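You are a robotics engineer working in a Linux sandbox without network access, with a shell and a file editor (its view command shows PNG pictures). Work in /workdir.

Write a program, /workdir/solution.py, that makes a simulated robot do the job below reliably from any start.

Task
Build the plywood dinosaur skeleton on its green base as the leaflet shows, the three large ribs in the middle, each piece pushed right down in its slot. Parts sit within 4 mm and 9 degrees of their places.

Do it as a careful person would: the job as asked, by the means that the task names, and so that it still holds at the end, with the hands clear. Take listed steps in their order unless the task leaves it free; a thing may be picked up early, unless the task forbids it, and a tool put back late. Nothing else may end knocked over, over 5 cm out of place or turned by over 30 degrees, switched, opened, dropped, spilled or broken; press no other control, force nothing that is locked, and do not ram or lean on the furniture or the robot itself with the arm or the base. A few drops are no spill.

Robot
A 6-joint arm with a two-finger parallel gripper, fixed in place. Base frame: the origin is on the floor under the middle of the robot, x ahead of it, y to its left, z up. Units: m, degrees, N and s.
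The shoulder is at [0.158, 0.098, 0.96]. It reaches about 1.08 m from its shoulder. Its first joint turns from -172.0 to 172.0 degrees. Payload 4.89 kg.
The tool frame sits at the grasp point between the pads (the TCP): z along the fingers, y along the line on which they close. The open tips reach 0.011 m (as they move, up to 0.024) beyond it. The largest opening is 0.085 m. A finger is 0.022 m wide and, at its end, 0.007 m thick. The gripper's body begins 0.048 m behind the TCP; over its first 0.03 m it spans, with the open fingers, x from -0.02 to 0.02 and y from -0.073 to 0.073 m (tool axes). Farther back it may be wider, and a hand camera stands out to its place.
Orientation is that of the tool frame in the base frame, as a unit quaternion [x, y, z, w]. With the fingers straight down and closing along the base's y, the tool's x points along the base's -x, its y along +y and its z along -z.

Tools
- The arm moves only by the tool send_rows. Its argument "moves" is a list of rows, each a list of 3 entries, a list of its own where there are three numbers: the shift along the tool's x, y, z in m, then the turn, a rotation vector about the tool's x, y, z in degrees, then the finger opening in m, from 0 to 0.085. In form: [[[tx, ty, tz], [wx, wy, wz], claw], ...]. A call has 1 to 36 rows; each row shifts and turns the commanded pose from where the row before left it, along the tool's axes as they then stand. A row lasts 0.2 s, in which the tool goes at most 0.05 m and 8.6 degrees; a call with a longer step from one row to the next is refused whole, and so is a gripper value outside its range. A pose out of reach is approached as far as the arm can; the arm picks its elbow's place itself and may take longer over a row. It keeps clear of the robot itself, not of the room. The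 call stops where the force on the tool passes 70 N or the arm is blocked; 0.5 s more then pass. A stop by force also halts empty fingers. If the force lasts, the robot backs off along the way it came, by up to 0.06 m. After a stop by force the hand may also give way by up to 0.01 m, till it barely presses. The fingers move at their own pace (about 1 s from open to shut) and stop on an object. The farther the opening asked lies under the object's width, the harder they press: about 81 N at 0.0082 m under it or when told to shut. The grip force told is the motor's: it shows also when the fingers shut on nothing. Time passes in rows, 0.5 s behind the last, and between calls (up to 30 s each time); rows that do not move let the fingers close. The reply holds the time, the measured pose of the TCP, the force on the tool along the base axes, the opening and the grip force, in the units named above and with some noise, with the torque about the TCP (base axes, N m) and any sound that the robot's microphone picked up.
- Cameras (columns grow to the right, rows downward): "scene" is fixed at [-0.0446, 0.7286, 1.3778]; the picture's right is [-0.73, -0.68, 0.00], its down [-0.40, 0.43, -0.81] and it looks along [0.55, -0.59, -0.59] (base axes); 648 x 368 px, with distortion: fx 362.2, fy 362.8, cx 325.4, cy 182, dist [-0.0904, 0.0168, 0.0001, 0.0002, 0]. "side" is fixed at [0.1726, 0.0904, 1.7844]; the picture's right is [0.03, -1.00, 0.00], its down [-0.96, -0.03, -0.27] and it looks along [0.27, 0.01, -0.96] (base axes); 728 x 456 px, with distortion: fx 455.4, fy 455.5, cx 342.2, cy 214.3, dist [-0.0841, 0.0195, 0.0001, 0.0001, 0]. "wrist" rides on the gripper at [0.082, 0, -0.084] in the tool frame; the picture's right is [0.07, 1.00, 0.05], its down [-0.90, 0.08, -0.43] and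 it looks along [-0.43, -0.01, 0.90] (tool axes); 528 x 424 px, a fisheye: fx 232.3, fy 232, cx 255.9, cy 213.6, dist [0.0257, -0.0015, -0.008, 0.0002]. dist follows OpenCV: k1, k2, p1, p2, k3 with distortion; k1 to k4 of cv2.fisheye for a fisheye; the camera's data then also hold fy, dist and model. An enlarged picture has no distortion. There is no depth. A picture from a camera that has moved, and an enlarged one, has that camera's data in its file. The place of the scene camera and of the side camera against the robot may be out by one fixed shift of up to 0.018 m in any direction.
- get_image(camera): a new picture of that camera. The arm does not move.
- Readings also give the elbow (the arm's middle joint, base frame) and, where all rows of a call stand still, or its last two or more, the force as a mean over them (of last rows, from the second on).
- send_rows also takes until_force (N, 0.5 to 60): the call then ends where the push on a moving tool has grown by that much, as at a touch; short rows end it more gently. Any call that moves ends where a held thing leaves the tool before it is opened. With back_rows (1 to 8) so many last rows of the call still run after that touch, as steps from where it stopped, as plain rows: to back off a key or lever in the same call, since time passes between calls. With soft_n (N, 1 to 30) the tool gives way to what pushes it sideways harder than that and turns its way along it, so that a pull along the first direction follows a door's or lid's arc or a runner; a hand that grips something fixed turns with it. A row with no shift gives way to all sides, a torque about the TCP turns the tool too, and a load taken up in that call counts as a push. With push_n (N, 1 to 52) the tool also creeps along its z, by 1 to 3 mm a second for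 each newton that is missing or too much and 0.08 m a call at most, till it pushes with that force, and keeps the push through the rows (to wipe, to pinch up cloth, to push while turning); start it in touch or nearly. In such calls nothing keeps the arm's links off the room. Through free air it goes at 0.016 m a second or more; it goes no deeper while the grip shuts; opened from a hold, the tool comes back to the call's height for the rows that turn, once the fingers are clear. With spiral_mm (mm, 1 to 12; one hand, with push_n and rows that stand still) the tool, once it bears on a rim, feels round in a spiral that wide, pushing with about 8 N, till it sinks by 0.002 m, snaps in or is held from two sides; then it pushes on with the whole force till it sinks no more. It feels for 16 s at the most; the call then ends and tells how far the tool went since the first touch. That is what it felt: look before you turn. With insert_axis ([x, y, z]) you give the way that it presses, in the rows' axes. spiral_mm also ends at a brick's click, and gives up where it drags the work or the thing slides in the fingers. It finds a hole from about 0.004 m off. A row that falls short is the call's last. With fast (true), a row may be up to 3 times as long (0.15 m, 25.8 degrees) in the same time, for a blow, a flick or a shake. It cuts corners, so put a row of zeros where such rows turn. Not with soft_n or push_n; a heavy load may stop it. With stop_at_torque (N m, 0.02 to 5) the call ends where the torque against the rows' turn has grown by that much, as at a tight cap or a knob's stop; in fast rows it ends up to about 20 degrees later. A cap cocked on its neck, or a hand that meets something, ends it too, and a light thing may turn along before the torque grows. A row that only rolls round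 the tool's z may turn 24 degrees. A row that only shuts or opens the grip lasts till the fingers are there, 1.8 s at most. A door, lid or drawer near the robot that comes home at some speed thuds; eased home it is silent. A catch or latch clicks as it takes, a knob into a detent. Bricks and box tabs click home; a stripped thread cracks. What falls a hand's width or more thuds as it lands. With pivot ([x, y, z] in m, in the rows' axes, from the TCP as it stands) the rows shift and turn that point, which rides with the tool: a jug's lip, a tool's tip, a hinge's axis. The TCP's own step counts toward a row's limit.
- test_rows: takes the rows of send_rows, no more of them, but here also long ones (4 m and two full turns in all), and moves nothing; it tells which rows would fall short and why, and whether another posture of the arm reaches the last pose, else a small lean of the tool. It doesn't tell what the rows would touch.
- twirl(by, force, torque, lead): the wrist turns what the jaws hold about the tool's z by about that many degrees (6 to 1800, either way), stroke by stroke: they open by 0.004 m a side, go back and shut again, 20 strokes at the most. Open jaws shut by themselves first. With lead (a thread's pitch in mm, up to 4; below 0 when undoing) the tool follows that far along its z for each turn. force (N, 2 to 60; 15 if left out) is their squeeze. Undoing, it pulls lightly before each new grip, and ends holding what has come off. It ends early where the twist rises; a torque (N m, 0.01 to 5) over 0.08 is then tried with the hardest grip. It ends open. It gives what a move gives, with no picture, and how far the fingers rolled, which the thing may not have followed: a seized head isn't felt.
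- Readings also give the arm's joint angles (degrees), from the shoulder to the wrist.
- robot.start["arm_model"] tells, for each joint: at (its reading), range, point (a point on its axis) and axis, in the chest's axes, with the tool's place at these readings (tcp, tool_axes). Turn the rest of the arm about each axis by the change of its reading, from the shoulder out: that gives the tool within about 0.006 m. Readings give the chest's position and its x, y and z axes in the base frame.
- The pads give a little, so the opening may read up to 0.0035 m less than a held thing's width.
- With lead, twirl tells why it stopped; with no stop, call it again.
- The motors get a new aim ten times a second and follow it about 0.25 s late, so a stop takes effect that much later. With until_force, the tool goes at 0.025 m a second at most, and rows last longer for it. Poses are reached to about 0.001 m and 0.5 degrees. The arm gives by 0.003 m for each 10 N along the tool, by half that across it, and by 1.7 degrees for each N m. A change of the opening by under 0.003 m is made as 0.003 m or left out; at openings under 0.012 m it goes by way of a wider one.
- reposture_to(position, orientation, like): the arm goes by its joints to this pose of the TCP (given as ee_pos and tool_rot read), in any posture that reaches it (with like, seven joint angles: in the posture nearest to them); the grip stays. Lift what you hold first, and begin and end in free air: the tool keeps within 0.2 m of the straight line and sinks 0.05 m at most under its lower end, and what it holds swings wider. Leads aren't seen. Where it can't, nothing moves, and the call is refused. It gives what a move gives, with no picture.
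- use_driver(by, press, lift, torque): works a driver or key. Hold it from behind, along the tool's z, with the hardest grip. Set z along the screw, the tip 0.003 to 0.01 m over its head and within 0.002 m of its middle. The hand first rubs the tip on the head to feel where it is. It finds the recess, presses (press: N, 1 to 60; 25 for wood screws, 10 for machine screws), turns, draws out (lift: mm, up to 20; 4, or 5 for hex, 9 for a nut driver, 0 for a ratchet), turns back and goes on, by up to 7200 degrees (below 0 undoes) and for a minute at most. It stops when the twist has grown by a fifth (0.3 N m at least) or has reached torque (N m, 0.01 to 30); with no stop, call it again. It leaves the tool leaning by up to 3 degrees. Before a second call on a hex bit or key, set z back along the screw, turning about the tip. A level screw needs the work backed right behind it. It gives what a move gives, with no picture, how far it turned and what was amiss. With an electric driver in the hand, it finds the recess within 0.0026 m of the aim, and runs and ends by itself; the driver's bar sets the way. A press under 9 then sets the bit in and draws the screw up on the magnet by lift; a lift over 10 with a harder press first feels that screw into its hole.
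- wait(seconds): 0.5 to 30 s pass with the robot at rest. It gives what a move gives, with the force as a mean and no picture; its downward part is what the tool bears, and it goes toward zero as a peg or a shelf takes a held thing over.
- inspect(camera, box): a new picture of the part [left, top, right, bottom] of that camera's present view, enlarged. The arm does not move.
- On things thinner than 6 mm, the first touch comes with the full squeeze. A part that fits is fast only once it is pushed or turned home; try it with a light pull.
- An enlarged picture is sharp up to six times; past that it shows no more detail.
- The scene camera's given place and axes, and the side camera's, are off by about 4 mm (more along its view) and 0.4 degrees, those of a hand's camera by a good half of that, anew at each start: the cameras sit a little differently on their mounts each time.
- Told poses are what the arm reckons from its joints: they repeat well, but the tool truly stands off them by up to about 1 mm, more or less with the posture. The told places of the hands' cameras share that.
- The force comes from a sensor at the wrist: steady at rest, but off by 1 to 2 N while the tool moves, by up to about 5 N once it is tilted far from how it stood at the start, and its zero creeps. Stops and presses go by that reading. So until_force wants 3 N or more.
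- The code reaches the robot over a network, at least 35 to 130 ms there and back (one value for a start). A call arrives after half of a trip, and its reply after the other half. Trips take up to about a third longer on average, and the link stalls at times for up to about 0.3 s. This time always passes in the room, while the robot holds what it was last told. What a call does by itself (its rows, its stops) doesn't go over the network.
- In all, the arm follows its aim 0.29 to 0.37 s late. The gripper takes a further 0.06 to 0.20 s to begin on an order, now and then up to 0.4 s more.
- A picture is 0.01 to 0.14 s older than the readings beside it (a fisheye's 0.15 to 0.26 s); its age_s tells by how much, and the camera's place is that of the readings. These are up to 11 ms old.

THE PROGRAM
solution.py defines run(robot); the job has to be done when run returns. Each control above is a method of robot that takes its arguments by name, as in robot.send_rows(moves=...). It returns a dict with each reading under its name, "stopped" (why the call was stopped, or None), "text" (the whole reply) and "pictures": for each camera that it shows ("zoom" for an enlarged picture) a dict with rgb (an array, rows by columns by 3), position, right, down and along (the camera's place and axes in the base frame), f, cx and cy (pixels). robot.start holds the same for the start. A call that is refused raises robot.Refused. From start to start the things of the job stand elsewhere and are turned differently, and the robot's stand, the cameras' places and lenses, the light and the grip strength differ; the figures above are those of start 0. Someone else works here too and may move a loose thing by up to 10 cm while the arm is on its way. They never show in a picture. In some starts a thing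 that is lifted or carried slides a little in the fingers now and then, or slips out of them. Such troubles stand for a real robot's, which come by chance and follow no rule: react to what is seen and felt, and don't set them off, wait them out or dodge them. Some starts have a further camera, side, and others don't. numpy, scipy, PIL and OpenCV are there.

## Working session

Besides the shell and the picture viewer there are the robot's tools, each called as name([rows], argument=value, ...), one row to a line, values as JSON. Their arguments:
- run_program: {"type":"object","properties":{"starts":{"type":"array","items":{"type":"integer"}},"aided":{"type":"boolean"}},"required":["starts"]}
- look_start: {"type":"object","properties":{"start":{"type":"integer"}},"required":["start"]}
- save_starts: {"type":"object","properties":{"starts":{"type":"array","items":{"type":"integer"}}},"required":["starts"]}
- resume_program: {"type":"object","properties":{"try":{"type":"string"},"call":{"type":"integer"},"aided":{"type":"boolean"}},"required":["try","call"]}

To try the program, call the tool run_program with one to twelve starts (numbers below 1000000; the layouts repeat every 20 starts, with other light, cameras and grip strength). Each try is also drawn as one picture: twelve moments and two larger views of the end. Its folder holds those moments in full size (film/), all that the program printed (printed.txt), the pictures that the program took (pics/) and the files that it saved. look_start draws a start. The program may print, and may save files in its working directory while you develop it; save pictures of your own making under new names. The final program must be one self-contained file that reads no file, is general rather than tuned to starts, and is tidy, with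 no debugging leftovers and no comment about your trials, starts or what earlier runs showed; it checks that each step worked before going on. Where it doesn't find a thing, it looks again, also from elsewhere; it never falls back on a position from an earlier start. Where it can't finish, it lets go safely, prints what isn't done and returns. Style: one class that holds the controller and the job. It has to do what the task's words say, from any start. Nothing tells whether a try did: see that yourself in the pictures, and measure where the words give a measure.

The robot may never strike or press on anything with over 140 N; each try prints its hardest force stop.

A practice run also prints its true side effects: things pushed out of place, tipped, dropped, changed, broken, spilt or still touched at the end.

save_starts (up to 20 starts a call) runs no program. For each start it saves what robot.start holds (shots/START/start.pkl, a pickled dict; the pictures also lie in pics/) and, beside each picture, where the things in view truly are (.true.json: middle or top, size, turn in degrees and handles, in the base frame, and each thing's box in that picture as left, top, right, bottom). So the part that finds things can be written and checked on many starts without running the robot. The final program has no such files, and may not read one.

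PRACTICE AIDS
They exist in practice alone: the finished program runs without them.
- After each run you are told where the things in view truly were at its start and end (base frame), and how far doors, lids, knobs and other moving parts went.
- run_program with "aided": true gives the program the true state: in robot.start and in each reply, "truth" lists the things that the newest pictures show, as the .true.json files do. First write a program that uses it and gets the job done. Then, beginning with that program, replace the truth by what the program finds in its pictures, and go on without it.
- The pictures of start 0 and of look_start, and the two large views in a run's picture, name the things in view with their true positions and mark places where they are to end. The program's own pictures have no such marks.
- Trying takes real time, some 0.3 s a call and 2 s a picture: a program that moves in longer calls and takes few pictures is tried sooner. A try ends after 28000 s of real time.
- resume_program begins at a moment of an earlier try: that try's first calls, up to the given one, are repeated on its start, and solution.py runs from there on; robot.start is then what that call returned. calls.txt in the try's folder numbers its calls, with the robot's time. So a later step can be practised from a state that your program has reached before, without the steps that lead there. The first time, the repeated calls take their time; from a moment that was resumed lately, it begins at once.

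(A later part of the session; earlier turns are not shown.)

```bash
cd /workdir && cat src/p_job.py
```

```text
    # Choosing a grip

    def seats(self, kind, x, z, turn):
        """The places of a piece in the skeleton: two if it may face either way."""
        # Beyond the legs the backbone gives way, and a deep push would lever it out of them.
        push, force, leeway = (4, 12, 6) if abs(x) < 70 else (1.5, 6, 3)
        return [SimpleNamespace(host=self.base, depth=GRIPS[kind][2] * self.mm,
                                local=frame(np.array([x, 0, z]) * self.mm, (turn + flip) * DEG),
                                push=push * MM, force=force, leeway=leeway * MM)
                for flip in ((0, 180) if kind in HALF_OUTLINES else (0,))]

    def free_places(self, piece, rests):
        """Places for a piece in these attitudes: on the table among the kit, then on a holder."""
        points = self.obstacles(piece)
        supports = [(self.site[2, 3], points[points[:, 2] < self.site[2, 3] + 0.01])]
        supports += [(corners_of(body)[:, 2].max(), corners_of(body, -0.01))
                     for body in self.bodies() if body.tint == "black"]
        places = []
        for level, extent in supports:
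            hull = cv2.convexHull(np.float32(extent[:, :2]))[:, 0]
            crowd = cKDTree(points[points[:, 2] > level, :2])
            spots = grid(*map(np.arange, hull.min(0), hull.max(0), (0.01, 0.01))).reshape(-1, 2)
            spots, chosen = spots[inside(hull, spots)], []
            for spot in spots[np.argsort(-crowd.query(spots)[0])]:
                if len(chosen) < 16 and all(length(spot - other) > 0.035 for other in chosen):
                    chosen.append(spot)
            for spot, rest, yaw in product(chosen, rests, range(0, 360, 15)):
                rest = rest @ frame(-piece.middle)
                height = level - transform(rest, piece.starts)[:, 2].min()
                pose = frame([*spot, height], yaw * DEG) @ rest
                shadow = transform(pose, piece.skin[::7])[:, :2]
                core = shadow[length(shadow - spot) < 0.06]
                if crowd.query(shadow)[0].min() > 0.012 and inside(hull, core).mean() > 0.8:
                    places.append(SimpleNamespace(host=self.table, depth=0.0,
                                                  local=inverse(self.table.pose) @ pose,
                                                  push=6 * MM, force=5, leeway=6 * MM))
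        return places

    def can_enter(self, tool, opening, width, points):
        """Whether the open hand can come along its axis to a pose, and shut to a width there."""
        if -tool[2, 2] < np.cos(MOST_LEAN) or abs(self.twist(tool)) > 166 * DEG:
            return False
        arm = self.arm_boxes(tool, opening, 1.2 * MM)
        corners = np.vstack([corners_of(box) for box in hand_boxes(tool, width) + arm[-2:]])
        return not (any(distances(slab, corners).min() < -1.5 * MM for slab in self.slabs())
                    or any(in_the_way(points, arm, -APPROACH * tool[:3, 2], UP)))

    def has_room(self, tool, grip, points):
        """Whether the hand gets to a grip at this pose, and straight up or down with it."""
        boxes = self.arm_boxes(tool, grip.opening, 1.2 * MM) + hand_boxes(tool, grip.width)[:5:4]
        return (self.can_enter(tool, grip.opening, grip.width, points)
                and not any(in_the_way(points, boxes, UP)))

    def choices(self, piece, grips, places, points, verdicts):
        """The places that a piece can be brought to among points, each with the best grip."""
        def passes(test, key, *arguments):
            key = test.__name__, id(grip), key.tobytes()
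            if key not in verdicts:
                verdicts[key] = test(*arguments)
            return verdicts[key]

        def fits(pose):
            return (passes(can_hold, pose[2], posed(piece, pose), grip, self.site[2, 3])
                    and passes(self.has_room, pose, pose @ grip.pose, grip, points))

        def reaches(pose):
            return passes(self.can_reach, pose, pose @ grip.pose)

        alongs = np.array([grip.pose[:3, 2] for grip in grips])
        flaws = np.array([grip.flaw for grip in grips])
        for place in places:
            start, end = ends = np.array([piece.pose, place.host.pose @ place.local])
            leans = np.arccos(np.clip(-alongs @ ends[:, 2, :3].T, -1, 1))
            costs = flaws + ((leans / (25 * DEG)) ** 2).sum(1)
            usable = np.flatnonzero((leans.max(1) < MOST_LEAN) & np.isfinite(flaws))
            for index in usable[np.argsort(costs[usable])]:
                grip = grips[index]
                if not fits(start) or fits(end) and not reaches(start):
                    flaws[index] = np.inf
                elif fits(end) and reaches(end):
                    twists = [self.twist(tool) for tool in ends @ grip.pose]
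                    yield SimpleNamespace(grip=grip, place=place, pose=end,
                                          cost=costs[index] + length(twists) / 3)
                    break

    def plan(self, piece, seats):
        """A grip and where it takes the piece: to its seat, or else to where it lies better."""
        points, verdicts = self.obstacles(piece), {}

        def ways(body, grips, places, later=0):
            for way in self.choices(body, grips, places, points, verdicts):
                way.cost += later
                yield way

        def cost(found):
            return min((way.cost for way in found), default=np.inf)

        def onward(body):
            found = list(ways(body, grips, seats))
            return found if cost(found) < 16 else [*found, *islice(ways(body, grips, stands, 3), 4)]

        def by_lying():
            for way in ways(piece, grips, self.free_places(piece, LYING)):
                way.cost += cost(onward(posed(piece, way.pose)))
                if way.cost < np.inf:
                    yield way

        usual = usual_grips(piece, self.mm)
        found = [way for grip in usual for way in ways(piece, [grip], seats)]
        if not found:
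            grips = other_grips(piece)
            stands = [] if piece.kind == "backbone" else self.free_places(piece, STANDING)[:72]
            found = onward(piece)
        if cost(found) > 17:
            found += islice(by_lying(), 12)
        if cost(found) > 24:
            slants = self.free_places(piece, tipping(piece))[:200]
            found += islice(ways(piece, grips, slants, 18), 12)
        best = min(found, key=lambda way: way.cost, default=None)
        if best and best.grip.flaw: dbg('  plan', describe(self, piece, best))
        return best

    def way_out(self, piece):
        """The shift along the table after which a gripped piece has least in its way up."""
        points = self.obstacles(piece)
        points = widened(points[points[:, 2] > self.site[2, 3] + 20 * self.mm], 3 * MM)
        boxes = [piece, *hand_boxes(self.tool, self.reading["grip_width"])]
        own = transform(piece.pose, piece.skin)
        in_slot = any(distances(slab, own).min() < -1.5 * MM for slab in self.slabs())
        if in_slot or not any(in_the_way(points, [piece], UP)):
            return np.zeros(3)
        return min(level_shifts(0, 12, 25, 50, 80), key=lambda shift: length(shift) / (4 * MM)
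                   + sum(in_the_way(points, boxes, 3 * MM * UP, shift, UP)))

    # Building

    def best_push(self, piece):
        """Where the shut fingers begin and end a push that takes a piece toward the open."""
        points = self.obstacles(piece)
        own = transform(piece.pose, piece.skin)
        tall = points[points[:, 2] > own[:, 2].min() + 3 * MM]
        crowd = cKDTree(tall[:, :2])

        def crowding(shift):
            return (sum(in_the_way(tall, [piece], shift)) * MM
                    - np.minimum(crowd.query((own + shift)[::5, :2])[0], 0.05).mean())

        for shift in sorted(level_shifts(25, 50), key=crowding)[:20]:
            stroke = shift + 5 * MM * unit(shift)
            for start in pushes(piece, unit(shift)):
                if (self.can_enter(start, 0, 0, points)
                        and not any(in_the_way(points, self.arm_boxes(start, 0, MM), stroke))
                        and self.can_reach(start)):
                    dbg('  DRAW', shift * 1000, start, np.arccos(-start[2, 2]) / DEG)
                    return start, shifted(start, stroke)
        raise RuntimeError(f"the {piece.kind} cannot be reached where it lies")

    def push_out(self, piece):
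        """Pushes a piece out of a place where it cannot be gripped."""
        start, end = self.best_push(piece)
        piece.known, piece.group = False, "loose"
        self.opening = 0.0
        if self.travel(backed_off(start)):
            if self.move(start, step=0.004, until_force=5):
                self.move(end, step=0.004, until_force=5)
                self.move(start, step=0.008)
            self.move(backed_off(start), step=0.01)

    def pick(self, piece, grip):
        """Grips a piece and lifts it. Tells whether it is in the hand."""
        goal = piece.pose @ grip.pose
        before = backed_off(goal)
        self.opening = grip.opening
        if not self.travel(before):
            return False
        self.move(goal, step=0.004, rest=1, until_force=6)
        if length((self.tool - goal)[:3, 3]) < 3 * MM:
            self.set_opening(0.0)
        dbg('  shut', self.reading['grip_width'], grip.width, self.reading['force'], inverse(goal) @ self.tool, 'lean', np.arccos(-goal[2, 2]) / DEG, 'twist', self.twist(goal) / DEG, self.reading['joint angles'][-1])
        if not -3.7 * MM < self.reading["grip_width"] - grip.width < 4 * MM:
            self.set_opening(grip.opening)
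            self.move(before, step=0.01)
            return False
        shift = self.way_out(piece)
        if shift.any(): dbg('  way out', shift * 1000)
        self.held, self.grip = piece, grip
        self.in_hand = centred(inverse(self.tool) @ piece.pose, grip)
        piece.known, piece.group = False, "loose"
        free = shifted(self.aim, 3 * MM * UP)
        self.move(free, shifted(free, shift), shifted(free, shift + 0.027 * UP), step=0.01)
        return True

    def measure_grip(self, points=()):
        """Measures how the held piece sits. The close-up that it gives also shows the points."""
        view = self.close_up(np.vstack([corners_of(self.load(), 0.015), *points]))
        before = self.in_hand  # dev
        pose = pose_between_pads(view, self.load(), self.tool, self.grip, self.bodies())
        self.in_hand = inverse(self.tool) @ pose
        dbg('   slid', self.in_hand @ inverse(before)); tr(self, self.load())
        return self.past_load(view)

    def grip_agreement(self):
        """How well the held piece is seen to sit where it was last measured."""
        view = self.close_up(corners_of(self.load(), 0.015))
        return agreement([view], [self.load()], self.bodies(), doubt=30)

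    def line_up(self, goal):
        """Goes to a pose, and evens out the arm's own error at the foot of the held piece."""
        self.move(goal, rest=2)
        for _ in range(3):
            miss = ((goal - self.tool) @ self.in_hand)[:3, 3] * [1, 1, 0]
            dbg('   miss', miss * 1000)
            if np.abs(miss).max() < 0.55 * MM:
                return
            self.move(shifted(self.aim, miss), rest=2)

    def put(self, place):
        """Pushes the held piece down into a place and lets go. Tells whether it went in."""
        def goal(height, aside=(0, 0)):
            pose = place.host.pose @ place.local @ frame(np.append(aside, 0) * MM)
            return shifted(pose @ inverse(self.in_hand), height * UP)

        skeleton = self.members("skeleton") * (place.host is self.base)
        for offset in (0.05, -0.08, None):
            if not self.travel(self.raised(goal(0))):
                return False
            wide = self.measure_grip([corners_of(body, 0.01) for body in skeleton])
            if not skeleton or self.follow([wide], "skeleton", 0.5):
                break
            if not offset:
                raise RuntimeError("the skeleton no longer looks as it was built")
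            dbg('BASE MOVED')
            self.survey(["skeleton"], offset)
            for body in skeleton:
                body.known = True

        for aside in PROBES:
            self.move(goal(place.depth + 0.01), rest=2)
            close = self.measure_grip()
            if skeleton:
                self.align([wide, close], skeleton, ON_TABLE, 0.45, (2, 1, 0.6, 0.4))
            self.line_up(goal(place.depth + 3 * MM, aside))
            unmoved = self.grip_agreement()
            self.move(shifted(self.aim, -(place.depth + 3 * MM + place.push) * UP),
                      step=0.003, rest=2, until_force=place.force)
            dbg('  in', aside, inverse(goal(0)) @ self.tool, self.reading['force'])
            dbg('   pushed', unmoved, self.grip_agreement())
            if (self.tool - goal(0))[2, 3] < place.leeway and self.grip_agreement() > unmoved / 2:
                self.held.pose = place.host.pose @ place.local
                self.let_go()
                return True
        return False

    def let_go(self):
        self.held.known, self.held = True, None
        self.set_opening(self.grip.opening)
        self.move(backed_off(self.aim), step=0.015)

    def set_aside(self):
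        """Sets the held piece down on a free place, or else on whatever is below it."""
        points, grip = self.obstacles(), self.grip
        for place in self.free_places(self.held, STANDING + LYING):
            piece = posed(self.held, place.host.pose @ place.local)
            if (can_hold(piece, grip, self.site[2, 3])
                    and self.has_room(piece.pose @ grip.pose, grip, points)
                    and self.can_reach(piece.pose @ grip.pose)):
                if self.put(place):
                    return
                break
        self.move(shifted(self.aim, -0.3 * UP), step=0.005, until_force=4)
        self.held.pose = self.load().pose
        self.let_go()

    def bring(self, piece, places):
        """Brings a piece to one of the places, and tries again until it is seen there."""
        for _ in range(10):
            self.locate(piece)
            for place in places:
                if is_near(piece, place.host.pose @ place.local, 3 * MM, 6 * DEG):
                    return place
            way = self.plan(piece, places)
            try:
                if not way:
                    self.push_out(piece)
                elif self.pick(piece, way.grip) and not self.put(way.place):
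                    self.set_aside()
            except InterruptedError:
                print(f"The {piece.kind} slipped out of the fingers.")
        raise RuntimeError(f"the {piece.kind} could not be put in its place")

    def spare(self, kind):
        return next(body for body in self.kit if body.kind == kind and body.group != "skeleton")

    def clear_site(self):
        """Moves the skull aside if the skeleton would grow over it, or too close to grip it."""
        def free_grips(pose, margin):
            if any(in_the_way(widened(points, margin), [posed(skull, pose)], UP)):
                return 0
            return sum(self.has_room(pose @ grip.pose, grip, widened(points, margin))
                       for grip in usual_grips(skull, self.mm))

        skull = self.spare("skull")
        points = np.vstack([transform(self.base.pose @ self.seats(*step)[0].local,
                                      self.spare(step[0]).skin) for step in STEPS[:-2]]
                           + [self.obstacles(*self.kit)])
        if not skull.known:
            self.locate(skull)
        if not free_grips(skull.pose, 3 * MM):
            places = list(islice((place for place in self.free_places(skull, STANDING)
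                                  if free_grips(place.host.pose @ place.local, 0.012) == 2), 12))
            dbg('CLEAR', len(places))
            if places:
                self.bring(skull, places)

    def add(self, kind, x, z, turn):
        """One step of the leaflet."""
        dbg('STEP', kind, self.reading['time'], len(self.robot.log))
        piece = self.spare(kind)
        seat = self.bring(piece, self.seats(kind, x, z, turn))
        piece.pose, piece.drawn = self.base.pose @ seat.local, self.base.drawn @ seat.local
        piece.group = "skeleton"

    def review(self):
        """Looks at the skeleton from three sides and names the pieces that are out of place."""
        skeleton = self.members("skeleton")
        points = np.vstack([corners_of(body, 0.01) for body in skeleton])
        views = self.circle(self.base.pose[:3, 3], lambda: self.close_up(points))
        self.follow(views, "skeleton")
        for piece in skeleton[1:]:
            seat = piece.pose
            if not (self.align(views, [piece], IN_SLOT, 0.45)
                    and is_near(piece, seat, 4 * MM, 9 * DEG)):
                print(f"Not done: a {piece.kind} is no longer in its place.")

    def build(self):
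        steps = list(STEPS)
        try:
            self.find_base()
            self.draw_kit()
            self.survey(list(HOLDERS))
            self.clear_site()
            while steps:
                self.add(*steps[0])
                steps.pop(0)
            self.review()
        except (RuntimeError, self.robot.Refused) as trouble:
            print(f"Stopped: {trouble}. Not put in: {', '.join(step[0] for step in steps)}.")
        finally:
            if self.held:
                with suppress(InterruptedError):
                    self.set_aside()
            self.move(shifted(self.aim, 0.05 * UP))


def run(robot):
    SkeletonBuilder(robot).build()
```

```bash
cd /workdir && cat src/m_control.py src/n_find.py
```

```text
class SkeletonBuilder:
    """The arm's controller and the job."""

    def __init__(self, robot):
        self.robot = robot
        self.reading = robot.start
        self.aim = self.tool
        self.opening = OPEN
        model = robot.start["arm_model"]
        joints = np.array(model["point"])
        self.pivot = joints[0] + robot.start["chest position"]
        self.sidestep = (joints[5] - joints[0]) @ model["axis"][1]
        links = length(np.cross(np.diff(joints, axis=0), model["axis"][1]))
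        self.arm_length = links[2] + links[3] - 3 * MM
        self.wrist_length = abs((joints[6] - joints[5]) @ model["axis"][5])
        self.hand_length = (model["tcp"] - joints[5]) @ model["axis"][6]
        self.lens = view_of(robot.start["pictures"]["wrist"])
        self.mount = inverse(self.tool) @ self.lens.pose
        self.correction = np.eye(4)
        self.paper = 0.0
        self.mm = MM
        self.site = self.table = self.base = self.leaflet = None
        self.kit = []
        self.held = self.grip = self.in_hand = None

    # The arm

    @property
    def tool(self):
        """The tool's measured pose."""
        pose = frame(self.reading["ee_pos"])
        pose[:3, :3] = Rotation.from_quat(self.reading["tool_rot"]).as_matrix()
        return pose

    def wrist(self, position, along):
        """The wrist's pose for a tool that points along a direction. Its x leads to the forearm."""
        centre = position - self.hand_length * along
        x, y, _ = centre - self.pivot
        swing = np.arctan2(y, x) - np.arcsin(min(self.sidestep / np.hypot(x, y), 1))
        hinge = np.array([-np.sin(swing), np.cos(swing), 0])
        inward = unit(np.cross(hinge, along))
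        return axes_at(centre, inward, np.cross(inward, hinge))

    def hand(self, position, twist=0.0, along=-UP):
        """The tool's pose with the last joint turned from the middle of its range by twist."""
        return axes_at(position, self.wrist(position, along)[:3, 0], along) @ frame(yaw=-twist)

    def twist(self, pose):
        return yaw_of(inverse(pose) @ self.hand(pose[:3, 3], along=pose[:3, 2]))

    def arm_boxes(self, pose, opening, margin=0.0):
        spans = [((-45, 150), (-45, 55), (-50, 50)), ((50, 150), (-180, 0), (-50, 50))]
        return (hand_boxes(pose, opening, margin)
                + boxes_at(self.wrist(pose[:3, 3], pose[:3, 2]), spans, margin))

    def within_reach(self, pose):
        """The pose, shifted toward or away from the robot as far as the arm needs it to be."""
        wrist = self.wrist(pose[:3, 3], pose[:3, 2])
        outward = np.cross(wrist[:3, 1], UP)
        end = transform(wrist, [self.wrist_length, 0, 0]) - self.pivot
        stretch = np.clip(end @ outward, FOLDED_ARM, np.sqrt(self.arm_length ** 2 - end[2] ** 2))
        return shifted(pose, (stretch - end @ outward) * outward)

    def rows_through(self, poses, step=0.04, turn_step=8 * DEG):
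        """Rows that lead through the poses in straight lines, as far as the arm reaches."""
        way = [self.aim]
        for here, pose in zip([self.aim, *poses], poses):
            shift, turn = (pose - here)[:3, 3], turn_between(here, pose)
            count = int(max(length(shift) / step, length(turn) / turn_step)) + 1
            way += [self.within_reach(shifted(here, shift * part) @ nudge([0, 0, 0, *turn * part]))
                    for part in np.arange(1, count + 1) / count]
        return [[(inverse(a) @ b)[:3, 3].round(8).tolist(),
                 (turn_between(a, b) / DEG).round(6).tolist(), float(self.opening)]
                for a, b in zip(way, way[1:])]

    def move(self, *poses, step=0.04, rest=0, **options):
        """Moves through the poses, then rests for some rows. Tells whether it went all the way."""
        rows = self.rows_through(poses + poses[-1:] * rest, step)
        for first in range(0, len(rows), 36):
            self.reading = self.robot.send_rows(moves=rows[first:first + 36], **options)
            arrived = not self.reading["stopped"] and "out of reach" not in self.reading["text"]
            if not arrived:
                break
        if not arrived and not options: dbg('SHORT', self.reading['stopped'], sounds(self.reading), poses[-1], self.tool)

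        # The next rows start from the commanded pose, which lies close to the measured one.
        tool = self.tool
        goal = self.within_reach(poses[-1]) if arrived else tool
        self.aim = (shifted(tool, np.clip((goal - tool)[:3, 3], -0.5 * MM, 0.5 * MM))
                    @ nudge([0, 0, 0, *np.clip(turn_between(tool, goal), -0.004, 0.004)]))
        if self.held and ("left the tool" in self.reading["text"]
                          or self.reading["grip_width"] < PLY * self.mm / 3):
            dbg('SLIPPED', self.held.kind, len(self.robot.log), tool)
            self.held.pose, self.held = tool @ self.in_hand, None
            raise InterruptedError("a piece slipped out of the fingers")
        return arrived

    def set_opening(self, opening):
        self.opening = opening
        self.move(self.aim, rest=1)

    # Room to move

    def bodies(self, *without):
        """All that is known to stand on the table."""
        known = [self.leaflet] + [body for body in self.kit if body.known]
        return [body for body in known if not any(body is other for other in (None, *without))]

    def load(self, pose=None):
        """The held piece, with the tool where it is or at another pose."""
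        return posed(self.held, (self.tool if pose is None else pose) @ self.in_hand)

    def slabs(self):
        """The table, the wall behind the leaflet, and the boxes among the bodies."""
        wall = block((1, 4, 2), self.leaflet.pose @ frame([self.leaflet.high[0] + 0.52, 0, 0]))
        return [self.table, wall] + [body for body in self.bodies() if len(body.outline) == 4]

    def obstacles(self, *without):
        """Points on the bodies. Those of slabs lie a little low, as finger tips may skim them."""
        return np.vstack([np.zeros((0, 3))] + [
            transform(body.pose, body.skin) - 2 * MM * UP * (len(body.outline) == 4)
            for body in self.bodies(*without)])

    def is_roomy(self, pose, points, margin):
        """Whether the arm and what it holds keep a margin from the points."""
        boxes = self.arm_boxes(pose, max(self.reading["grip_width"], self.opening))
        if self.held:
            boxes.append(self.load(pose))
        points = points[points[:, 2] > lowest(boxes) - margin]
        return all(distances(box, points).min(initial=1) > margin for box in boxes)

    def raised(self, pose):
        """A pose above the given one at which the hand and its load are over the whole kit."""
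        boxes = hand_boxes(pose, self.opening)
        if self.held:
            boxes.append(self.load(pose))
        top = max((corners_of(body)[:, 2].max() for body in self.bodies(self.leaflet)), default=0)
        top = max(top, self.site[2, 3] + 126 * self.mm)
        pose, points = shifted(pose, max(top + 0.018 - lowest(boxes), 0) * UP), self.obstacles()
        while not self.is_roomy(pose, points, 0.015):
            pose = shifted(pose, 0.01 * UP)
        return pose

    def crossing(self, start, goal, height, count):
        """Poses on the way from a start to a goal, no lower than a height."""
        ends = [[*pose[:2, 3], max(pose[2, 3], height), *pose[:3, 2], self.twist(pose)]
                for pose in (start, goal)]
        return [self.hand(x[:3], x[6], unit(x[3:6])) for x in np.linspace(*ends, count)]

    def travel(self, goal, detour=True):
        """Goes up, across above all that stands on the table, and down to a pose.

        Where the arm cannot follow that way, it goes over the middle of the site instead.
        """
        height, points = goal[2, 3], self.obstacles()
        while not all(self.is_roomy(pose, points, 0.012)
                      for pose in self.crossing(self.aim, goal, height, 16)):
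            height += 0.01
        if self.move(*self.crossing(self.aim, goal, height, 5), goal, rest=2):
            return True
        return (detour and self.site is not None
                and self.travel(self.raised(self.hand(self.site[:3, 3])), False)
                and self.travel(goal, False))

    def can_reach(self, pose):
        """Whether the arm gets to a pose from above."""
        if any((self.within_reach(end) - end).any() for end in (pose, backed_off(pose))):
            return False
        way = [*self.crossing(self.aim, shifted(pose, 0.12 * UP), 0, 5), pose]
        rows = self.rows_through(way, 0.2, 40 * DEG)
        return pose[2, 2] < -0.99 or "fall short" not in self.robot.test_rows(moves=rows)["text"]

    # Looking

    def wrist_view(self, picture):
        hand = hand_boxes(self.tool, self.reading["grip_width"], 1 * MM)
        return view_of(picture, self.correction, hand[:-1], self.paper)

    def past_load(self, view):
        """The view with the held piece among the things that hide a part of it."""
        return changed(view, screens=[*view.screens, self.load()]) if self.held else view

    def glance(self):
        """The hand camera's whole picture."""
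        picture = self.robot.get_image(camera="wrist")["pictures"]["wrist"]
        return self.past_load(self.wrist_view(picture))

    def close_up(self, points):
        """An enlarged picture of these points from the hand camera."""
        size = self.lens.size
        pixels = project(self.lens, points, self.tool @ self.mount @ self.correction)
        middle = np.clip((pixels.min(0) + pixels.max(0)) / 2, 40, size - 40)
        half = np.maximum(np.ptp(pixels, axis=0) / 2, size / 12)
        box = [int(v) for v in (*np.maximum(middle - half, 0), *np.minimum(middle + half, size))]
        return self.wrist_view(self.robot.inspect(camera="wrist", box=box)["pictures"]["zoom"])

    def sight(self, piece, margin):
        """A close-up of an upright piece that shows its face."""
        poses = [self.raised(axes_at(middle_of(piece), side * unit(piece.pose[:3, 1] * [1, 1, 0]),
                                     -UP)) for side in (1, -1)]
        self.travel(min(poses, key=lambda pose: abs(self.twist(pose))))
        return self.close_up(corners_of(piece, margin))

    def circle(self, point, look):
        """Views of a point from three sides, for which the hand stays near the kit."""
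        views = []
        local = transform(inverse(self.site), point)
        point = transform(self.site, np.clip(local, [-0.25, -0.58, 0], [0.2, 0.58, 0]))
        twists = np.array([-120, 0, 120]) * DEG
        for twist in twists[::-1] if self.twist(self.aim) > 0 else twists:
            self.travel(self.raised(self.hand(point, twist) @ frame([0.04, 0, 0])))
            views.append(look())
        return views

    # Finding the kit

    def site_at(self, point):
        """A frame at a point, with its x leading away from the robot."""
        return frame(point, np.arctan2(*(point - self.pivot)[1::-1]))

    def measure_base(self, guess):
        """Measures the base, the kit's size and how the hand camera truly sits."""
        site = self.site_at(np.append(guess[:2], self.tool[2, 3]))
        views, lines = [], []
        for side in (-0.1, 0.1):
            place = transform(site, [-0.06, side, 0])
            self.travel(self.hand(place))
            view = self.glance()
            patches = green_patches(view)
            if not patches:
                return False
            lines.append((view.pose[:3, 3], patches[0][:3, 3]))
            views.append(self.close_up(corners_of(block(np.array(BASE) * MM, patches[0]), 0.015)))
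        top = meeting_point(lines)
        scale = length(top - lines[1][0]) / length(lines[1][1] - lines[1][0])
        base = block(np.array(BASE) * scale * MM, frame(top - 12 * MM * UP, yaw_of(patches[0])),
                     "green")
        above = top + 0.14 * UP
        for twist in (-100, 100, 0):
            self.travel(self.hand(above, twist * DEG))
            views.append(self.close_up(corners_of(base, 0.015)))

        def place(x):
            return ([base.pose @ nudge(x[:6]) @ np.diag([1 + x[6]] * 3 + [1])],
                    [view.pose @ nudge(x[7:]) for view in views])

        spread = [0.02, 0.02, 0.02, 0.001, 0.001, 0.1, 0.08, *[0.003] * 3, *[0.004] * 3]
        x = fit(views, [base], place, spread, reaches=(15, 10, 6, 3, 3, 1.5, 1.5, 0.8, 0.8, 0.8))
        (pose,), cameras = place(x)
        views = [posed(view, camera) for view, camera in zip(views, cameras)]
        if agreement(views, [posed(base, pose)]) < 0.6:
            return False
        self.mm = scale * (1 + x[6]) * MM
        base = block(np.array(BASE) * self.mm, frame(pose[:3, 3], yaw_of(pose)), "green")
        slots = np.array([[66, 24, 16], [66, -24, 16], [-66, 41, 16], [-66, -41, 16]]) * self.mm
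        base.pose = min((base.pose, base.pose @ frame(yaw=np.pi)), key=lambda pose: sum(
            sample(view.tints["white"], project(view, transform(pose, slots))).sum()
            for view in views))

        # Pictures cannot tell the camera's place along the tool, but a touch on the base can.
        axis = views[-1].pose[:3, :3].T @ UP
        top = transform(base.pose, base.high * UP) + tip_reach(0) * UP
        self.opening = 0.0
        self.move(self.hand(top + 0.02 * UP), rest=4)
        touched = not self.move(shifted(self.aim, -0.04 * UP), step=0.002, until_force=4)
        error = self.tool[2, 3] - top[2]
        self.opening = OPEN
        self.move(shifted(self.aim, 0.15 * UP))
        self.correction = nudge(x[7:]) @ frame(error * axis)
        self.base = posed(base, shifted(base.pose, error * UP))
        self.site = self.site_at(self.base.pose[:3, 3])
        dbg('base', self.base.pose, 'k', self.mm * 1000, 'corr', self.correction, 'zerr', error * 1000)
        return touched

    def find_base(self):
        for camera in ("scene", "side", "wrist"):
            if camera in self.robot.start["pictures"]:
                picture = self.robot.get_image(camera=camera)["pictures"][camera]
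                for patch in green_patches(view_of(picture))[:1]:
                    if self.measure_base(patch[:3, 3]):
                        return
        raise RuntimeError("the green base was not found")

    def draw_kit(self):
        """Draws the kit to size, each holder standing at the table's height over the origin."""
        def add(body, kind, group):
            vars(body).update(kind=kind, group=group, drawn=body.pose, known=False)
            self.kit.append(body)

        floor = frame(self.site[2, 3] * UP)
        self.table = block((4, 4, 0.1), shifted(floor, -0.1 * UP))
        add(self.base, "base", "skeleton")
        self.base.drawn, self.base.known = floor, True
        for name, (boxes, pieces) in HOLDERS.items():
            for size, place, tint in boxes:
                pose = shifted(floor, np.array(place) * self.mm)
                add(block(np.array(size) * self.mm, pose, tint), name, name)
            for kind, place in pieces:
                pose = shifted(floor, np.array(place) * self.mm)
                thickness = SKULL_THICKNESS if kind == "skull" else PLY
                add(prism(outline_of(kind) * self.mm, thickness * self.mm, pose, "wood"), kind, name)

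    def members(self, name):
        return [body for body in self.kit if body.group == name]

    def overview(self, offset):
        """Whole pictures of the table from its near side and from its far side."""
        views = []
        row = np.linspace(-0.42, 0.42, 5) + offset
        for x, twist, sides in ((0.03, 150, row), (-0.11, 0, row[::-1])):
            for y in sides:
                place = transform(self.site, [x, y, 0.24])
                self.travel(self.raised(self.hand(place, twist * DEG)))
                views.append(self.glance())
        change = paper_tint(views)
        self.paper += change
        for view in views:
            view.tints["wood"] -= change
        return views

    def survey(self, names, offset=0.0):
        """Looks over the whole table for groups that stand as they are drawn."""
        views = self.overview(offset)
        self.leaflet = find_leaflet(views, self.site) or self.leaflet
        dbg('leaflet', self.leaflet.thickness, middle_of(self.leaflet), self.leaflet.pose, 'paper', self.paper)
        for body in self.kit:
            body.known &= body.group not in names
        tint = "green" if "skeleton" in names else "wood"
        heights = np.arange(20, 95, 10) if tint == "wood" else np.array([15])
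        points = transform(self.site, grid(np.arange(-130, 120) * 3 * MM,
                                           np.arange(-225, 225) * 3 * MM, heights * self.mm))
        solid = carve(views, [cv2.dilate(likeness(view, tint), None) for view in views], points)
        for name in names:
            group, others = self.members(name), self.bodies()
            filled = solid > 0.05
            for body in self.bodies(self.leaflet):
                solid[filled] *= distances(body, points[filled]) > 8 * MM
            marks = [body for body in group if body.tint == tint]
            merit, pose = best_upright(views, group, marks, solid, points, others)
            dbg(name, merit, pose)
            if merit > 0.55:
                for body in group:
                    body.pose, body.known = pose @ body.drawn, True

    def align(self, views, bodies, spread, least, reaches=(4, 2, 1, 0.6, 0.4), start=np.eye(4)):
        """Moves bodies, as one, onto their edges if the views agree well enough with that."""
        def moved(motion):
            return [posed(body, motion @ body.pose) for body in bodies]

        others = self.bodies(*bodies)
        motion = fit_together(views, moved(start), spread, others, reaches) @ start
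        dbg('   fit', bodies[0].kind, len(bodies), agreement(views, moved(motion), others), inverse(bodies[0].pose) @ motion @ bodies[0].pose)
        if agreement(views, moved(motion), others) < least:
            return False
        for body in bodies:
            body.pose = motion @ body.pose
        return True

    def follow(self, views, name, least=0.6):
        """Aligns a holder or the base, with its pieces, even if it was shoved by a few cm."""
        group = self.members(name)
        if self.align(views, group, ON_TABLE, 0.8):
            return True
        shove = fit_together(views, group[:1], (20, 20, 0.1, 0.02, 0.02, 8), self.bodies(*group),
                             (30, 20, 12, 7, 4))
        return (self.align(views, group, ON_TABLE, 0.7, start=shove)
                or self.align(views, group, ON_TABLE, least))

    def sightings(self, piece):
        """Where a lost piece may be: close-ups, a cloud of points, and the bodies around it."""
        def on_table(point):
            return np.append(point[:2], self.site[2, 3])

        last, radius = on_table(middle_of(piece)), length(piece.high - piece.low) / 2 + 0.03
        centres = list(transform(self.site, [[0, y, 0] for y in (-0.6, -0.3, 0, 0.3, 0.6)]))
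        centres.sort(key=lambda centre: length(centre - last))
        for centre in [last] * (piece.pose is not piece.drawn) + centres:
            views = self.circle(centre, self.glance)
            for name in {body.group for body in self.bodies(self.leaflet)
                         if length(middle_of(body) - centre) < 0.25} - {"loose"}:
                self.follow(views, name, 0.7)
            for hint in stray_wood(views, self.bodies(), centre)[:4]:
                spot = hint.mean(0)
                views = self.circle(spot, lambda: self.close_up(widened(hint, 0.05)))
                cloud = np.vstack([hint, *stray_wood(views, self.bodies(), on_table(spot))])
                yield views, cloud[length(cloud - spot) < radius], self.bodies()

        # On the wooden holder, a piece stands out by its shade alone.
        plate = self.members("backbone holder")[0]
        views = self.circle(middle_of(plate), lambda: self.close_up(corners_of(plate, 0.03)))
        for view in views:
            blank_out(view, plate)
        others = [*self.bodies(plate), changed(plate, tint="black")]
        for cloud in stray_wood(views, others, on_table(middle_of(plate)))[:4]:
            yield views, cloud, others

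    def search(self, piece):
        """Finds a piece that may lie in any way, beginning where it last was."""
        piece.known, piece.group = False, "loose"
        self.opening = OPEN
        for views, cloud, others in self.sightings(piece):
            dbg('   cloud', len(cloud), cloud.mean(0))
            merit, pose = best_pose(views, piece, cloud, others)
            if merit > 0.68:
                piece.pose, piece.known = pose, True
                dbg('FOUND', piece.kind, merit, pose); tr(self, piece)
                return
        raise RuntimeError(f"the {piece.kind} was not found")

    def locate(self, piece):
        """Makes sure where a piece is, and looks for it if it is not where it was."""
        if piece.group in HOLDERS:
            for offset in (0.05, -0.08, None):
                if piece.known:
                    view = self.sight(piece, 0.04)
                    if self.follow([view], piece.group):
                        if self.align([view], [piece], IN_HOLDER, 0.55, (1, 0.6)):
                            tr(self, piece)
                            return
                        break
                if offset:
                    dbg('MOVED', piece.group)
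                    self.survey([piece.group], offset)
        elif piece.known and piece.pose[2, 2] > 0.99:
            if self.align([self.sight(piece, 0.015)], [piece], IN_SLOT, 0.45):
                tr(self, piece)
                return
        self.search(piece)
```

```bash
cd /workdir && cat src/e_grips.py src/d_search.py
```

```text
def rolled(angle):
    return nudge([0, 0, 0, angle * DEG, 0, 0])


STANDING, LYING = [rolled(0)], [rolled(90), rolled(-90)]


def tipping(piece):
    """Attitudes on the edge that a piece now has lowest, from which it sinks onto a face."""
    x, _, z = piece.pose[2, :3]
    return [rolled(angle) @ nudge([0, 0, 0, 0, np.arctan2(-x, z), 0]) for angle in (45, -45)]


def grip_on(point, across, width, along, pad, flaw=0.0):
    """A grip that puts a point of a piece at pad: so far beside and behind the tips' middle."""
    pose = axes_at(point, np.cross(across, along), along)
    return SimpleNamespace(pose=pose @ frame([-pad[0], 0, pad[1] - tip_reach(width)]),
                           point=point, width=width, opening=min(width + 9 * MM, OPEN),
                           by_faces=bool(across[1]), flaw=flaw)


def usual_grips(piece, mm):
    """The two grips from above on a piece."""
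    (x, z), span, _ = GRIPS[piece.kind]
    across, width = (np.eye(3)[0], span * mm) if span else (np.eye(3)[1], piece.thickness)
    return [grip_on(np.array([x, 0, z + 8]) * mm, side * across, width, -UP, (0, 8 * mm))
            for side in (1, -1)]


def rim_contacts(piece):
    """Where a pad can touch the rim of a piece: points, normals, and how unsure the touch is."""
    corners = np.insert(piece.outline, 1, 0, axis=1)
    following = np.roll(corners, -1, axis=0)
    normals = unit(np.cross([0, 1, 0], following - corners))
    found = []
    for a, b, normal, before in zip(corners, following, normals, np.roll(normals, 1, axis=0)):
        for point in np.linspace(a, b, 2 * int(length(b - a) / (2 * MM)) + 1)[2:-2]:
            found.append((point, normal, 2 * MM / min(length(point - a), length(point - b))))
        bend = np.arctan2(np.cross(normal, before)[1], normal @ before)
        for angle in np.arange(4 * DEG, bend, 8 * DEG):
            found.append((a, transform(nudge([0, 0, 0, 0, angle, 0]), normal), 1.5 + bend))
    return [np.array(column) for column in zip(*found)]


def pinches(piece):
    """Where two fingers can hold a piece: middle, direction, width, and how unsure the hold is."""
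    flat = np.unique(filling(piece, 9 * MM)[:, ::2], axis=0)
    for offset in np.array([[1, 1], [1, -1], [-1, 1], [-1, -1]]) * 2.5 * MM:
        flat = flat[inside(piece.outline, flat + offset)]
    found = [(np.insert(point, 1, 0), np.eye(3)[1], piece.thickness, 0.0) for point in flat]

    points, normals, doubts = rim_contacts(piece)
    a, b = np.triu_indices(len(points), 1)
    chords, across = points[b] - points[a], unit(normals[b] - normals[a])
    widths = (chords * across).sum(1)
    askew = np.arcsin(np.minimum(length(normals[a] + normals[b]) / 2, 1))
    offset = length(np.cross(chords, across)) / (0.6 * MM + 0.03 * np.abs(widths))
    flaws = askew / (3 * DEG) + offset + doubts[a] + doubts[b]
    good = np.flatnonzero((offset < 1) & (askew < 13 * DEG) & (widths > 5 * MM)
                          & (widths < OPEN - 7 * MM))
    taken = np.zeros((0, 2, 3))
    for i in good[np.argsort(flaws[good])]:
        ends = points[[a[i], b[i]]]
        if (length(taken - ends).max(1) > 4.5 * MM).all():
            taken = np.vstack([taken, [ends]])
            found.append((ends.mean(0), across[i] * [1, 0, 1], widths[i], flaws[i]))
    return found


def other_grips(piece):
    """All grips on a piece, from any side, with their flaws."""
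    grips = []
    centre = filling(piece, 3 * MM).mean(0)
    for point, across, width, doubt in pinches(piece):
        first = UP if across[1] else np.eye(3)[1]
        for angle, side in product(np.arange(0, 360, 15 if across[1] else 9) * DEG, (1, -1)):
            along = first * np.cos(angle) + np.cross(across, first) * np.sin(angle)
            leading = np.sign(np.cross(side * across, along) @ first * (along @ first))
            for rank, (x, z) in enumerate(((0, 9), (6, 5), (0, 2.5), (9, 2))):
                flaw = rank + doubt + length(point - centre) / 0.03
                grips.append(grip_on(point, side * across, width, along,
                                     (leading * x * MM, z * MM), flaw))
    return grips


def pushes(piece, direction):
    """Poses of the shut fingers behind a piece that is to go in a direction, the best first."""
    def flaw(way):
        return way[1] / 25 + abs(cross2(way[0] - own.mean(0), direction)) / (6 * MM)

    own = transform(piece.pose, piece.skin)
    tips = transform(piece.pose, filling(piece, 7 * MM)) - 0.015 * direction
    tips = tips[cKDTree(own[:, :2]).query(tips[:, :2])[0] > 5 * MM]
    ways = product(tips, (0, 25, 40, 54), range(0, 360, 30), range(0, 360, 90))
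    for tip, lean, yaw, roll in sorted(ways, key=flaw):
        edge = bool(lean) * (7 if roll % 180 else 11) * MM
        tool = (frame(tip, yaw * DEG) @ nudge([0, 0, 0, 0, (180 - lean) * DEG, 0])
                @ frame([-edge, 0, -tip_reach(0)], roll * DEG))
        if not any(in_the_way(own, hand_boxes(tool, 0, 1 * MM), -APPROACH * tool[:3, 2], UP)):
            yield tool


def in_the_way(points, boxes, *shifts):
    """How many points each of the boxes meets as it goes through a row of shifts."""
    stations = np.cumsum([np.zeros(3), *shifts], axis=0)
    for box in boxes:
        swept = (corners_of(box)[:, None] + stations).reshape(-1, 3)
        near = points
        for axis, (low, high) in enumerate(zip(swept.min(0), swept.max(0))):
            near = near[(near[:, axis] > low) & (near[:, axis] < high)]
        yield len(near) and np.any([blocked(near - a, near - b, [box])
                                    for a, b in zip(stations, stations[1:])], axis=0).sum()


def level_shifts(*lengths):
    """Shifts along the table by so many mm, in all directions."""
    return [np.array([np.cos(angle), np.sin(angle), 0]) * far * MM
            for far in lengths for angle in np.arange(0, 360, 20) * DEG]


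def widened(points, margin):
    """The points, and copies of them that lie so far to four sides."""
    sides = np.array([[0, 0, 0], [1, 0, 0], [-1, 0, 0], [0, 1, 0], [0, -1, 0]])
    return (points[:, None] + sides * margin).reshape(-1, 3)


def can_hold(piece, grip, floor):
    """Whether the hand gets to a grip on a piece without meeting the piece or the floor."""
    tool = piece.pose @ grip.pose
    own, back = transform(piece.pose, piece.skin), -APPROACH * tool[:3, 2]
    if lowest(hand_boxes(tool, grip.width)) < min(floor, own[:, 2].min()) - 0.7 * MM:
        return False
    return not (any(in_the_way(own, hand_boxes(tool, grip.width + 2.5 * MM), back))
                or any(in_the_way(own, hand_boxes(tool, grip.opening, 1.2 * MM), back, UP)))


def centred(in_hand, grip):
    """A piece's pose in the tool's axes once the fingers have drawn it into their middle."""
    pad = transform(in_hand, grip.point)
    turn = np.cross((in_hand @ grip.pose)[:3, 1], [0, 1, 0])
    return about(pad, [0, -pad[1], 0, *turn]) @ in_hand


def pose_between_pads(view, piece, tool, grip, others):
    """The pose of a held piece after the slide between the pads that best suits its edges."""
    in_hand = inverse(tool) @ piece.pose
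    pad = transform(in_hand, grip.point)
    lever = length(piece.skin - grip.point).max()

    def fitted(start, spread, reaches):
        def place(x):
            return [tool @ about(pad, x) @ start], [view.pose]

        spread = np.array(spread) * np.repeat([MM, DEG], 3)
        (pose,), _ = place(fit([view], [piece], place, spread, others, reaches))
        return agreement([view], [posed(piece, pose)], others), pose

    down = unit(UP @ tool[:3, :3] * [-1, 0, -1])
    slides = grid(np.arange(-1.5, 11, 0.5), [-0.6, 0, 0.6], np.arange(-12, 13)).reshape(-1, 3)
    steps = np.hstack([slides[:, :2] @ [down, np.cross(down, [0, 1, 0])],
                       slides[:, 2:] * [0, 0.6 / lever, 0]]) * MM
    poses = nudges(pad, steps) @ in_hand
    edges = edge_points(view, piece, [piece], spacing=3)
    pixels = project(view, transform_each(tool @ poses, edges.local))
    image = np.log(view.rgb + 10)
    rise = sample(image, pixels + 1.2 * edges.normals) - sample(image, pixels - 1.2 * edges.normals)
    telling = (pixels * edges.normals).sum(-1).std(0) > 0.4 * MM * edges.scale
    merit = np.tanh(length(rise) / 0.15)[:, telling].sum(1) / (telling.sum() + 10)
    play = 0.1 if grip.by_faces else 1
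    best = fitted(poses[np.argmax(merit - np.abs(slides) @ [0.004, 0.04, 0.008])],
                  (0.3, 0.3, 0.5, play, 0.5 * MM / lever / DEG, play), (0.9, 0.6, 0.4))
    dbg('   held', best[0])

    # A piece that is held by its edges may also have tipped in its own plane.
    if not grip.by_faces and best[0] < 0.7:
        for tilt, rise in product((0, -7, 7), (0, -4, 4)):
            tipped = fitted(about(pad, [0, 0, rise * MM, tilt * DEG, 0, 0]) @ in_hand,
                            (0.2, 1, 3, 5, 3, 1), (4, 2, 1, 0.6, 0.4))
            if tipped[0] > max(best[0] + 0.1, 0.75):
                best = tipped
                dbg('   TIPPED', best[0])
    return best[1]

def covered(view, bodies, stride=3):
    """The mask of the pixels behind which one of the bodies lies."""
    pixels = grid(np.arange(1, view.size[1], stride), np.arange(1, view.size[0], stride))[..., ::-1]
    eye = view.pose[:3, 3]
    hit = blocked(eye + 2 * rays_of(view, pixels), eye, bodies).reshape(pixels.shape[:2])
    return cv2.resize(hit.astype(np.float32), tuple(view.size)) > 0


def paper_tint(views):
    """The warmth of the brightest pixels that are not washed out, which show the leaflet."""
    light, warmth = (np.concatenate([view.tints[tint][view.rgb.max(-1) < 248] for view in views])
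                     for tint in ("white", "wood"))
    return np.median(warmth[light > np.percentile(light, 98)])


def likeness(view, tint):
    """From 0 to 1, how much each pixel looks like plywood or like the green base."""
    green = np.clip((view.tints["green"] - 0.2) / 0.1, 0, 1)
    if tint == "green":
        return green
    return np.clip((view.tints["wood"] - 0.03) / 0.12, 0, 1) * (1 - green)


def carve(views, masks, points):
    """For each point, how well the masks of all views that see it agree that it is filled."""
    doubt, count = np.zeros(points.shape[:-1], np.float32), 0
    for view, mask in zip(views, masks):
        pixels = project(view, points)
        values = sample(np.where(covered(view, view.screens), np.nan, mask), pixels)
        seen = in_picture(view, pixels, 6) & ~np.isnan(values)
        doubt += np.where(seen, 1 - values, 0)
        count = count + seen
    return np.exp(-6 * doubt / np.maximum(count, 1)) * (count >= 2)


def filling(body, pitch):
    """Points that fill a body, in its own axes."""
    axes = [np.linspace(low, high, 2 * max(round((high - low) / pitch), 1) + 1)[1::2]
            for low, high in zip(body.low, body.high)]
    points = grid(*axes).reshape(-1, 3)
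    return points[inside(body.outline, points[:, ::2])]


def upright_places(wood, points, bodies, count=4):
    """The upright poses at which a group of bodies best covers a carved grid of points."""
    pitch = length(points[1, 0, 0] - points[0, 0, 0])
    heights = points[0, 0, :, 2]
    filled = np.vstack([transform(body.pose, filling(body, 2 * MM)) for body in bodies])
    level = np.abs(filled[:, 2:] - heights).argmin(1)
    keep = np.abs(filled[:, 2] - heights[level]) <= 1.1 * MM
    filled, level = filled[keep], level[keep]
    contrast = (ndimage.gaussian_filter(wood, (0.7, 0.7, 0))
                - 0.6 * ndimage.gaussian_filter(wood, (5, 5, 0)))
    spectrum = fft.rfft2(contrast, axes=(0, 1))
    heading = np.arctan2(*(points[1, 0, 0] - points[0, 0, 0])[1::-1])
    results = []
    for yaw in np.arange(0, 360, 3) * DEG:
        cells = np.round(transform(frame(yaw=yaw), filled)[:, :2] / pitch).astype(int)
        pattern = np.zeros_like(contrast)
        np.add.at(pattern, (cells[:, 0], cells[:, 1], level), 1 / len(cells))
        merit = fft.irfft2((spectrum * fft.rfft2(pattern, axes=(0, 1)).conj()).sum(2),
                           wood.shape[:2])
        cell = np.unravel_index(merit.argmax(), merit.shape)
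        results.append((merit[cell], frame([*points[cell][0, :2], 0], heading + yaw)))
    poses = []
    for _, pose in sorted(results, key=lambda result: -result[0]):
        if all(length(pose[:3, 3] - other[:3, 3]) > 0.03
               or length(turn_between(pose, other)) > 25 * DEG for other in poses):
            poses.append(pose)
    return poses[:count]


def fit_together(views, bodies, spread, others=(), reaches=(4, 2, 1, 0.6, 0.4)):
    """The rigid motion that brings a group of bodies onto their edges in the views."""
    middle = np.mean([transform(body.pose, body.middle) for body in bodies], axis=0)

    def place(x):
        return [about(middle, x) @ body.pose for body in bodies], [view.pose for view in views]

    spread = np.array(spread) * np.repeat([MM, DEG], 3)
    return about(middle, fit(views, bodies, place, spread, others, reaches))


def find_leaflet(views, site):
    """A wedge for the leaflet, whose foot is the longest pale edge on the table beyond the site."""
    pitch = 4 * MM
    floor = grid(np.arange(0.04, 0.36, pitch), np.arange(-0.42, 0.42, pitch), [0])[:, :, 0]
    images = [np.dstack([np.log(view.rgb[..., 0] + 10), view.tints["wood"]])
              + np.where(covered(view, view.screens), np.nan, 0)[..., None] for view in views]
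    best = (0, None)
    for yaw in np.arange(-36, 37) * DEG:
        pose = site @ frame(yaw=yaw)
        total, count = 0, 1e-6
        for view, image in zip(views, images):
            pixels = project(view, transform(pose, floor))
            values = sample(image, pixels)
            rise = (values[3:] - values[:-3]).min(-1)
            seen = in_picture(view, pixels)[3:] & ~np.isnan(rise)
            total, count = total + np.where(seen, np.clip(rise, 0, 0.16) - 0.09, 0), count + seen
        run = np.cumsum(total / count, axis=1)
        gain = run - np.minimum.accumulate(run, axis=1)
        row, last = np.unravel_index(gain.argmax(), gain.shape)
        first = run[row, :last + 1].argmin()
        if gain[row, last] > best[0]:
            width = (last - first) * pitch
            foot = frame((floor[row + 1, first] + floor[row + 2, last]) / 2)
            best = (gain[row, last], prism(np.array(LEAFLET) * width, width, pose @ foot, "white"))
    return best[1]


def skin(body, pitch):
    """Points on the surface of a body, in its own axes."""
    sides = np.roll(body.outline, -1, axis=0)
    rim = np.vstack([np.linspace(a, b, int(length(b - a) / pitch) + 1, endpoint=False)
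                     for a, b in zip(body.outline, sides)])
    face = np.unique(filling(body, pitch)[:, ::2], axis=0)
    layers = np.linspace(body.low[1], body.high[1], int(body.thickness / pitch) + 2)
    return np.vstack([np.insert(rim, 1, y, axis=1) for y in layers]
                     + [np.insert(face, 1, y, axis=1) for y in layers[[0, -1]]])


def distances(body, points):
    """How far points lie outside a body's bounding box; below zero within it."""
    local = transform(inverse(body.pose), points)
    beyond = np.maximum(body.low - local, local - body.high)
    return length(np.maximum(beyond, 0)) + np.minimum(beyond.max(-1), 0)


def best_upright(views, group, marks, solid, points, others):
    """The best pose of a group as drawn, sought by its marks in a carved grid, and its merit."""
    def placed(bodies, pose):
        return [posed(body, pose @ body.drawn) for body in bodies]

    results = []
    for found in upright_places(solid, points, placed(marks, np.eye(4))):
        near = sorted(views, key=lambda view: length((view.pose - found)[:2, 3]))[:5]
        for pose in (found, found @ frame(yaw=np.pi)):
            pose = fit_together(near, placed(group, pose), (5, 5, 0.1, 0.01, 0.01, 3), others,
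                                (9, 6, 3, 1.5)) @ pose
            merit = agreement(near, placed(group, pose), others, doubt=100)
            results.append((merit, pose))
        if max(merit for merit, _ in results) > 0.8:
            break
    dbg('   upright', group[0].kind, np.array([r[0] for r in results]))
    return max(results, key=lambda result: result[0])


def evidence(view, bodies):
    """For each pixel: 1 for wood that the bodies do not explain, -1 for no wood, else 0."""
    def near(bodies):
        return ndimage.binary_dilation(covered(view, bodies), iterations=2)

    wood = likeness(view, "wood")
    news = (~near([body for body in bodies if body.tint == "wood"])
            * (1 - 0.5 * near([body for body in bodies if body.tint == "white"])))
    return np.float32((wood - 1 + wood * news) * ~near(view.screens))


def blank_out(view, body):
    """Takes the wood's tint from the pixels on a body that have its prevailing colour."""
    mask = ndimage.binary_dilation(covered(view, [body]), iterations=3)
    colours = np.log(view.rgb[mask] + 10)
    difference = length(colours - np.median(colours, axis=0))
    view.tints["wood"][mask] = np.minimum(view.tints["wood"][mask], difference - 0.2)


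def stray_wood(views, bodies, centre):
    """Clouds of points, in wood that is none of the bodies, around a point on the table."""
    span = np.arange(-0.26, 0.26, 4 * MM)
    points = centre + grid(span, span, np.arange(3, 190, 4) * MM)
    masks = [evidence(view, bodies) for view in views]
    solid = carve(views, [cv2.dilate(np.minimum(mask + 1, 1), None) for mask in masks], points) > 0.5
    news = sum(sample(mask, project(view, points[solid])) for view, mask in zip(views, masks))
    paper = [posed(body, shifted(body.pose, 0.02 * UP)) for body in bodies if body.tint == "white"]
    solid[solid] = (news > 0.4 * len(views)) & ~blocked(points[solid], points[solid], bodies + paper)
    labels, count = ndimage.label(ndimage.binary_dilation(solid, iterations=2))
    clouds = [points[solid][labels[solid] == label + 1] for label in range(count)]
    return sorted((cloud for cloud in clouds if len(cloud) > 20),
                  key=lambda cloud: length(cloud - centre).min() / 0.05
                  - np.log(min(len(cloud), 200)))


def best_pose(views, piece, cloud, others):
    """The best pose of a piece that lies in any way within a cloud of points, and its merit."""
    masks = [cv2.GaussianBlur(evidence(view, others), (0, 0), 2) for view in views]
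    masks = [np.where(mask < 0, 3 * mask, mask) for mask in masks]
    random = np.random.default_rng(0)
    points = random.permutation(filling(piece, 2 * MM))[:220]
    middle = points.mean(0)
    levers = np.sqrt(points.var(0).sum() - points.var(0))

    def merits(poses):
        total, world = 0, transform_each(poses, points)
        for view, mask in zip(views, masks):
            facing = np.abs(poses[:, :3, 1] @ unit(cloud.mean(0) - view.pose[:3, 3]))
            pixels = project(view, world)
            total += (sample(mask, pixels) * in_picture(view, pixels)).mean(1) * (facing + 0.35)
        return total

    turns = Rotation.from_quat(random.normal(size=(4000, 4))).as_rotvec()
    places = (random.choice(cloud, len(turns)) + 2 * cloud.mean(0)) / 3
    poses = np.vstack([[piece.pose], nudges(middle, np.hstack([places - middle, turns]))])
    scores = merits(poses)
    for count, rounds, stride in ((1000, 5, 7), (300, 14, 4), (100, 30, 2), (40, 40, 1)):
        order = np.argsort(-scores)[:count]
        poses, scores = poses[order], scores[order]
        for _ in range(rounds):
            steps = random.normal(0, stride * MM, (count, 6)) / [1, 1, 1, *levers]
            trials = poses @ nudges(middle, steps * (random.random((count, 6)) < 0.6))
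            trial_scores = merits(trials)
            better = trial_scores > scores
            poses[better], scores[better] = trials[better], trial_scores[better]

    results, tried = [], []
    for pose in poses[np.argsort(-scores)]:
        world = transform(pose, points)
        if len(tried) < 12 and all(tree.query(world)[0].max() > 6 * MM for tree in tried):
            tried.append(cKDTree(transform(pose, filling(piece, 2 * MM))))
            pose = fit_together(views, [posed(piece, pose)], (5, 5, 5, 8, 8, 8), others,
                                (5, 3, 2, 1, 0.8, 0.5)) @ pose
            results.append((agreement(views, [posed(piece, pose)], others, doubt=60), pose))
            if results[-1][0] > 0.9:
                break
    dbg('   poses', piece.kind, scores.max(), np.array([r[0] for r in results]))
    return max(results, key=lambda result: result[0])
```

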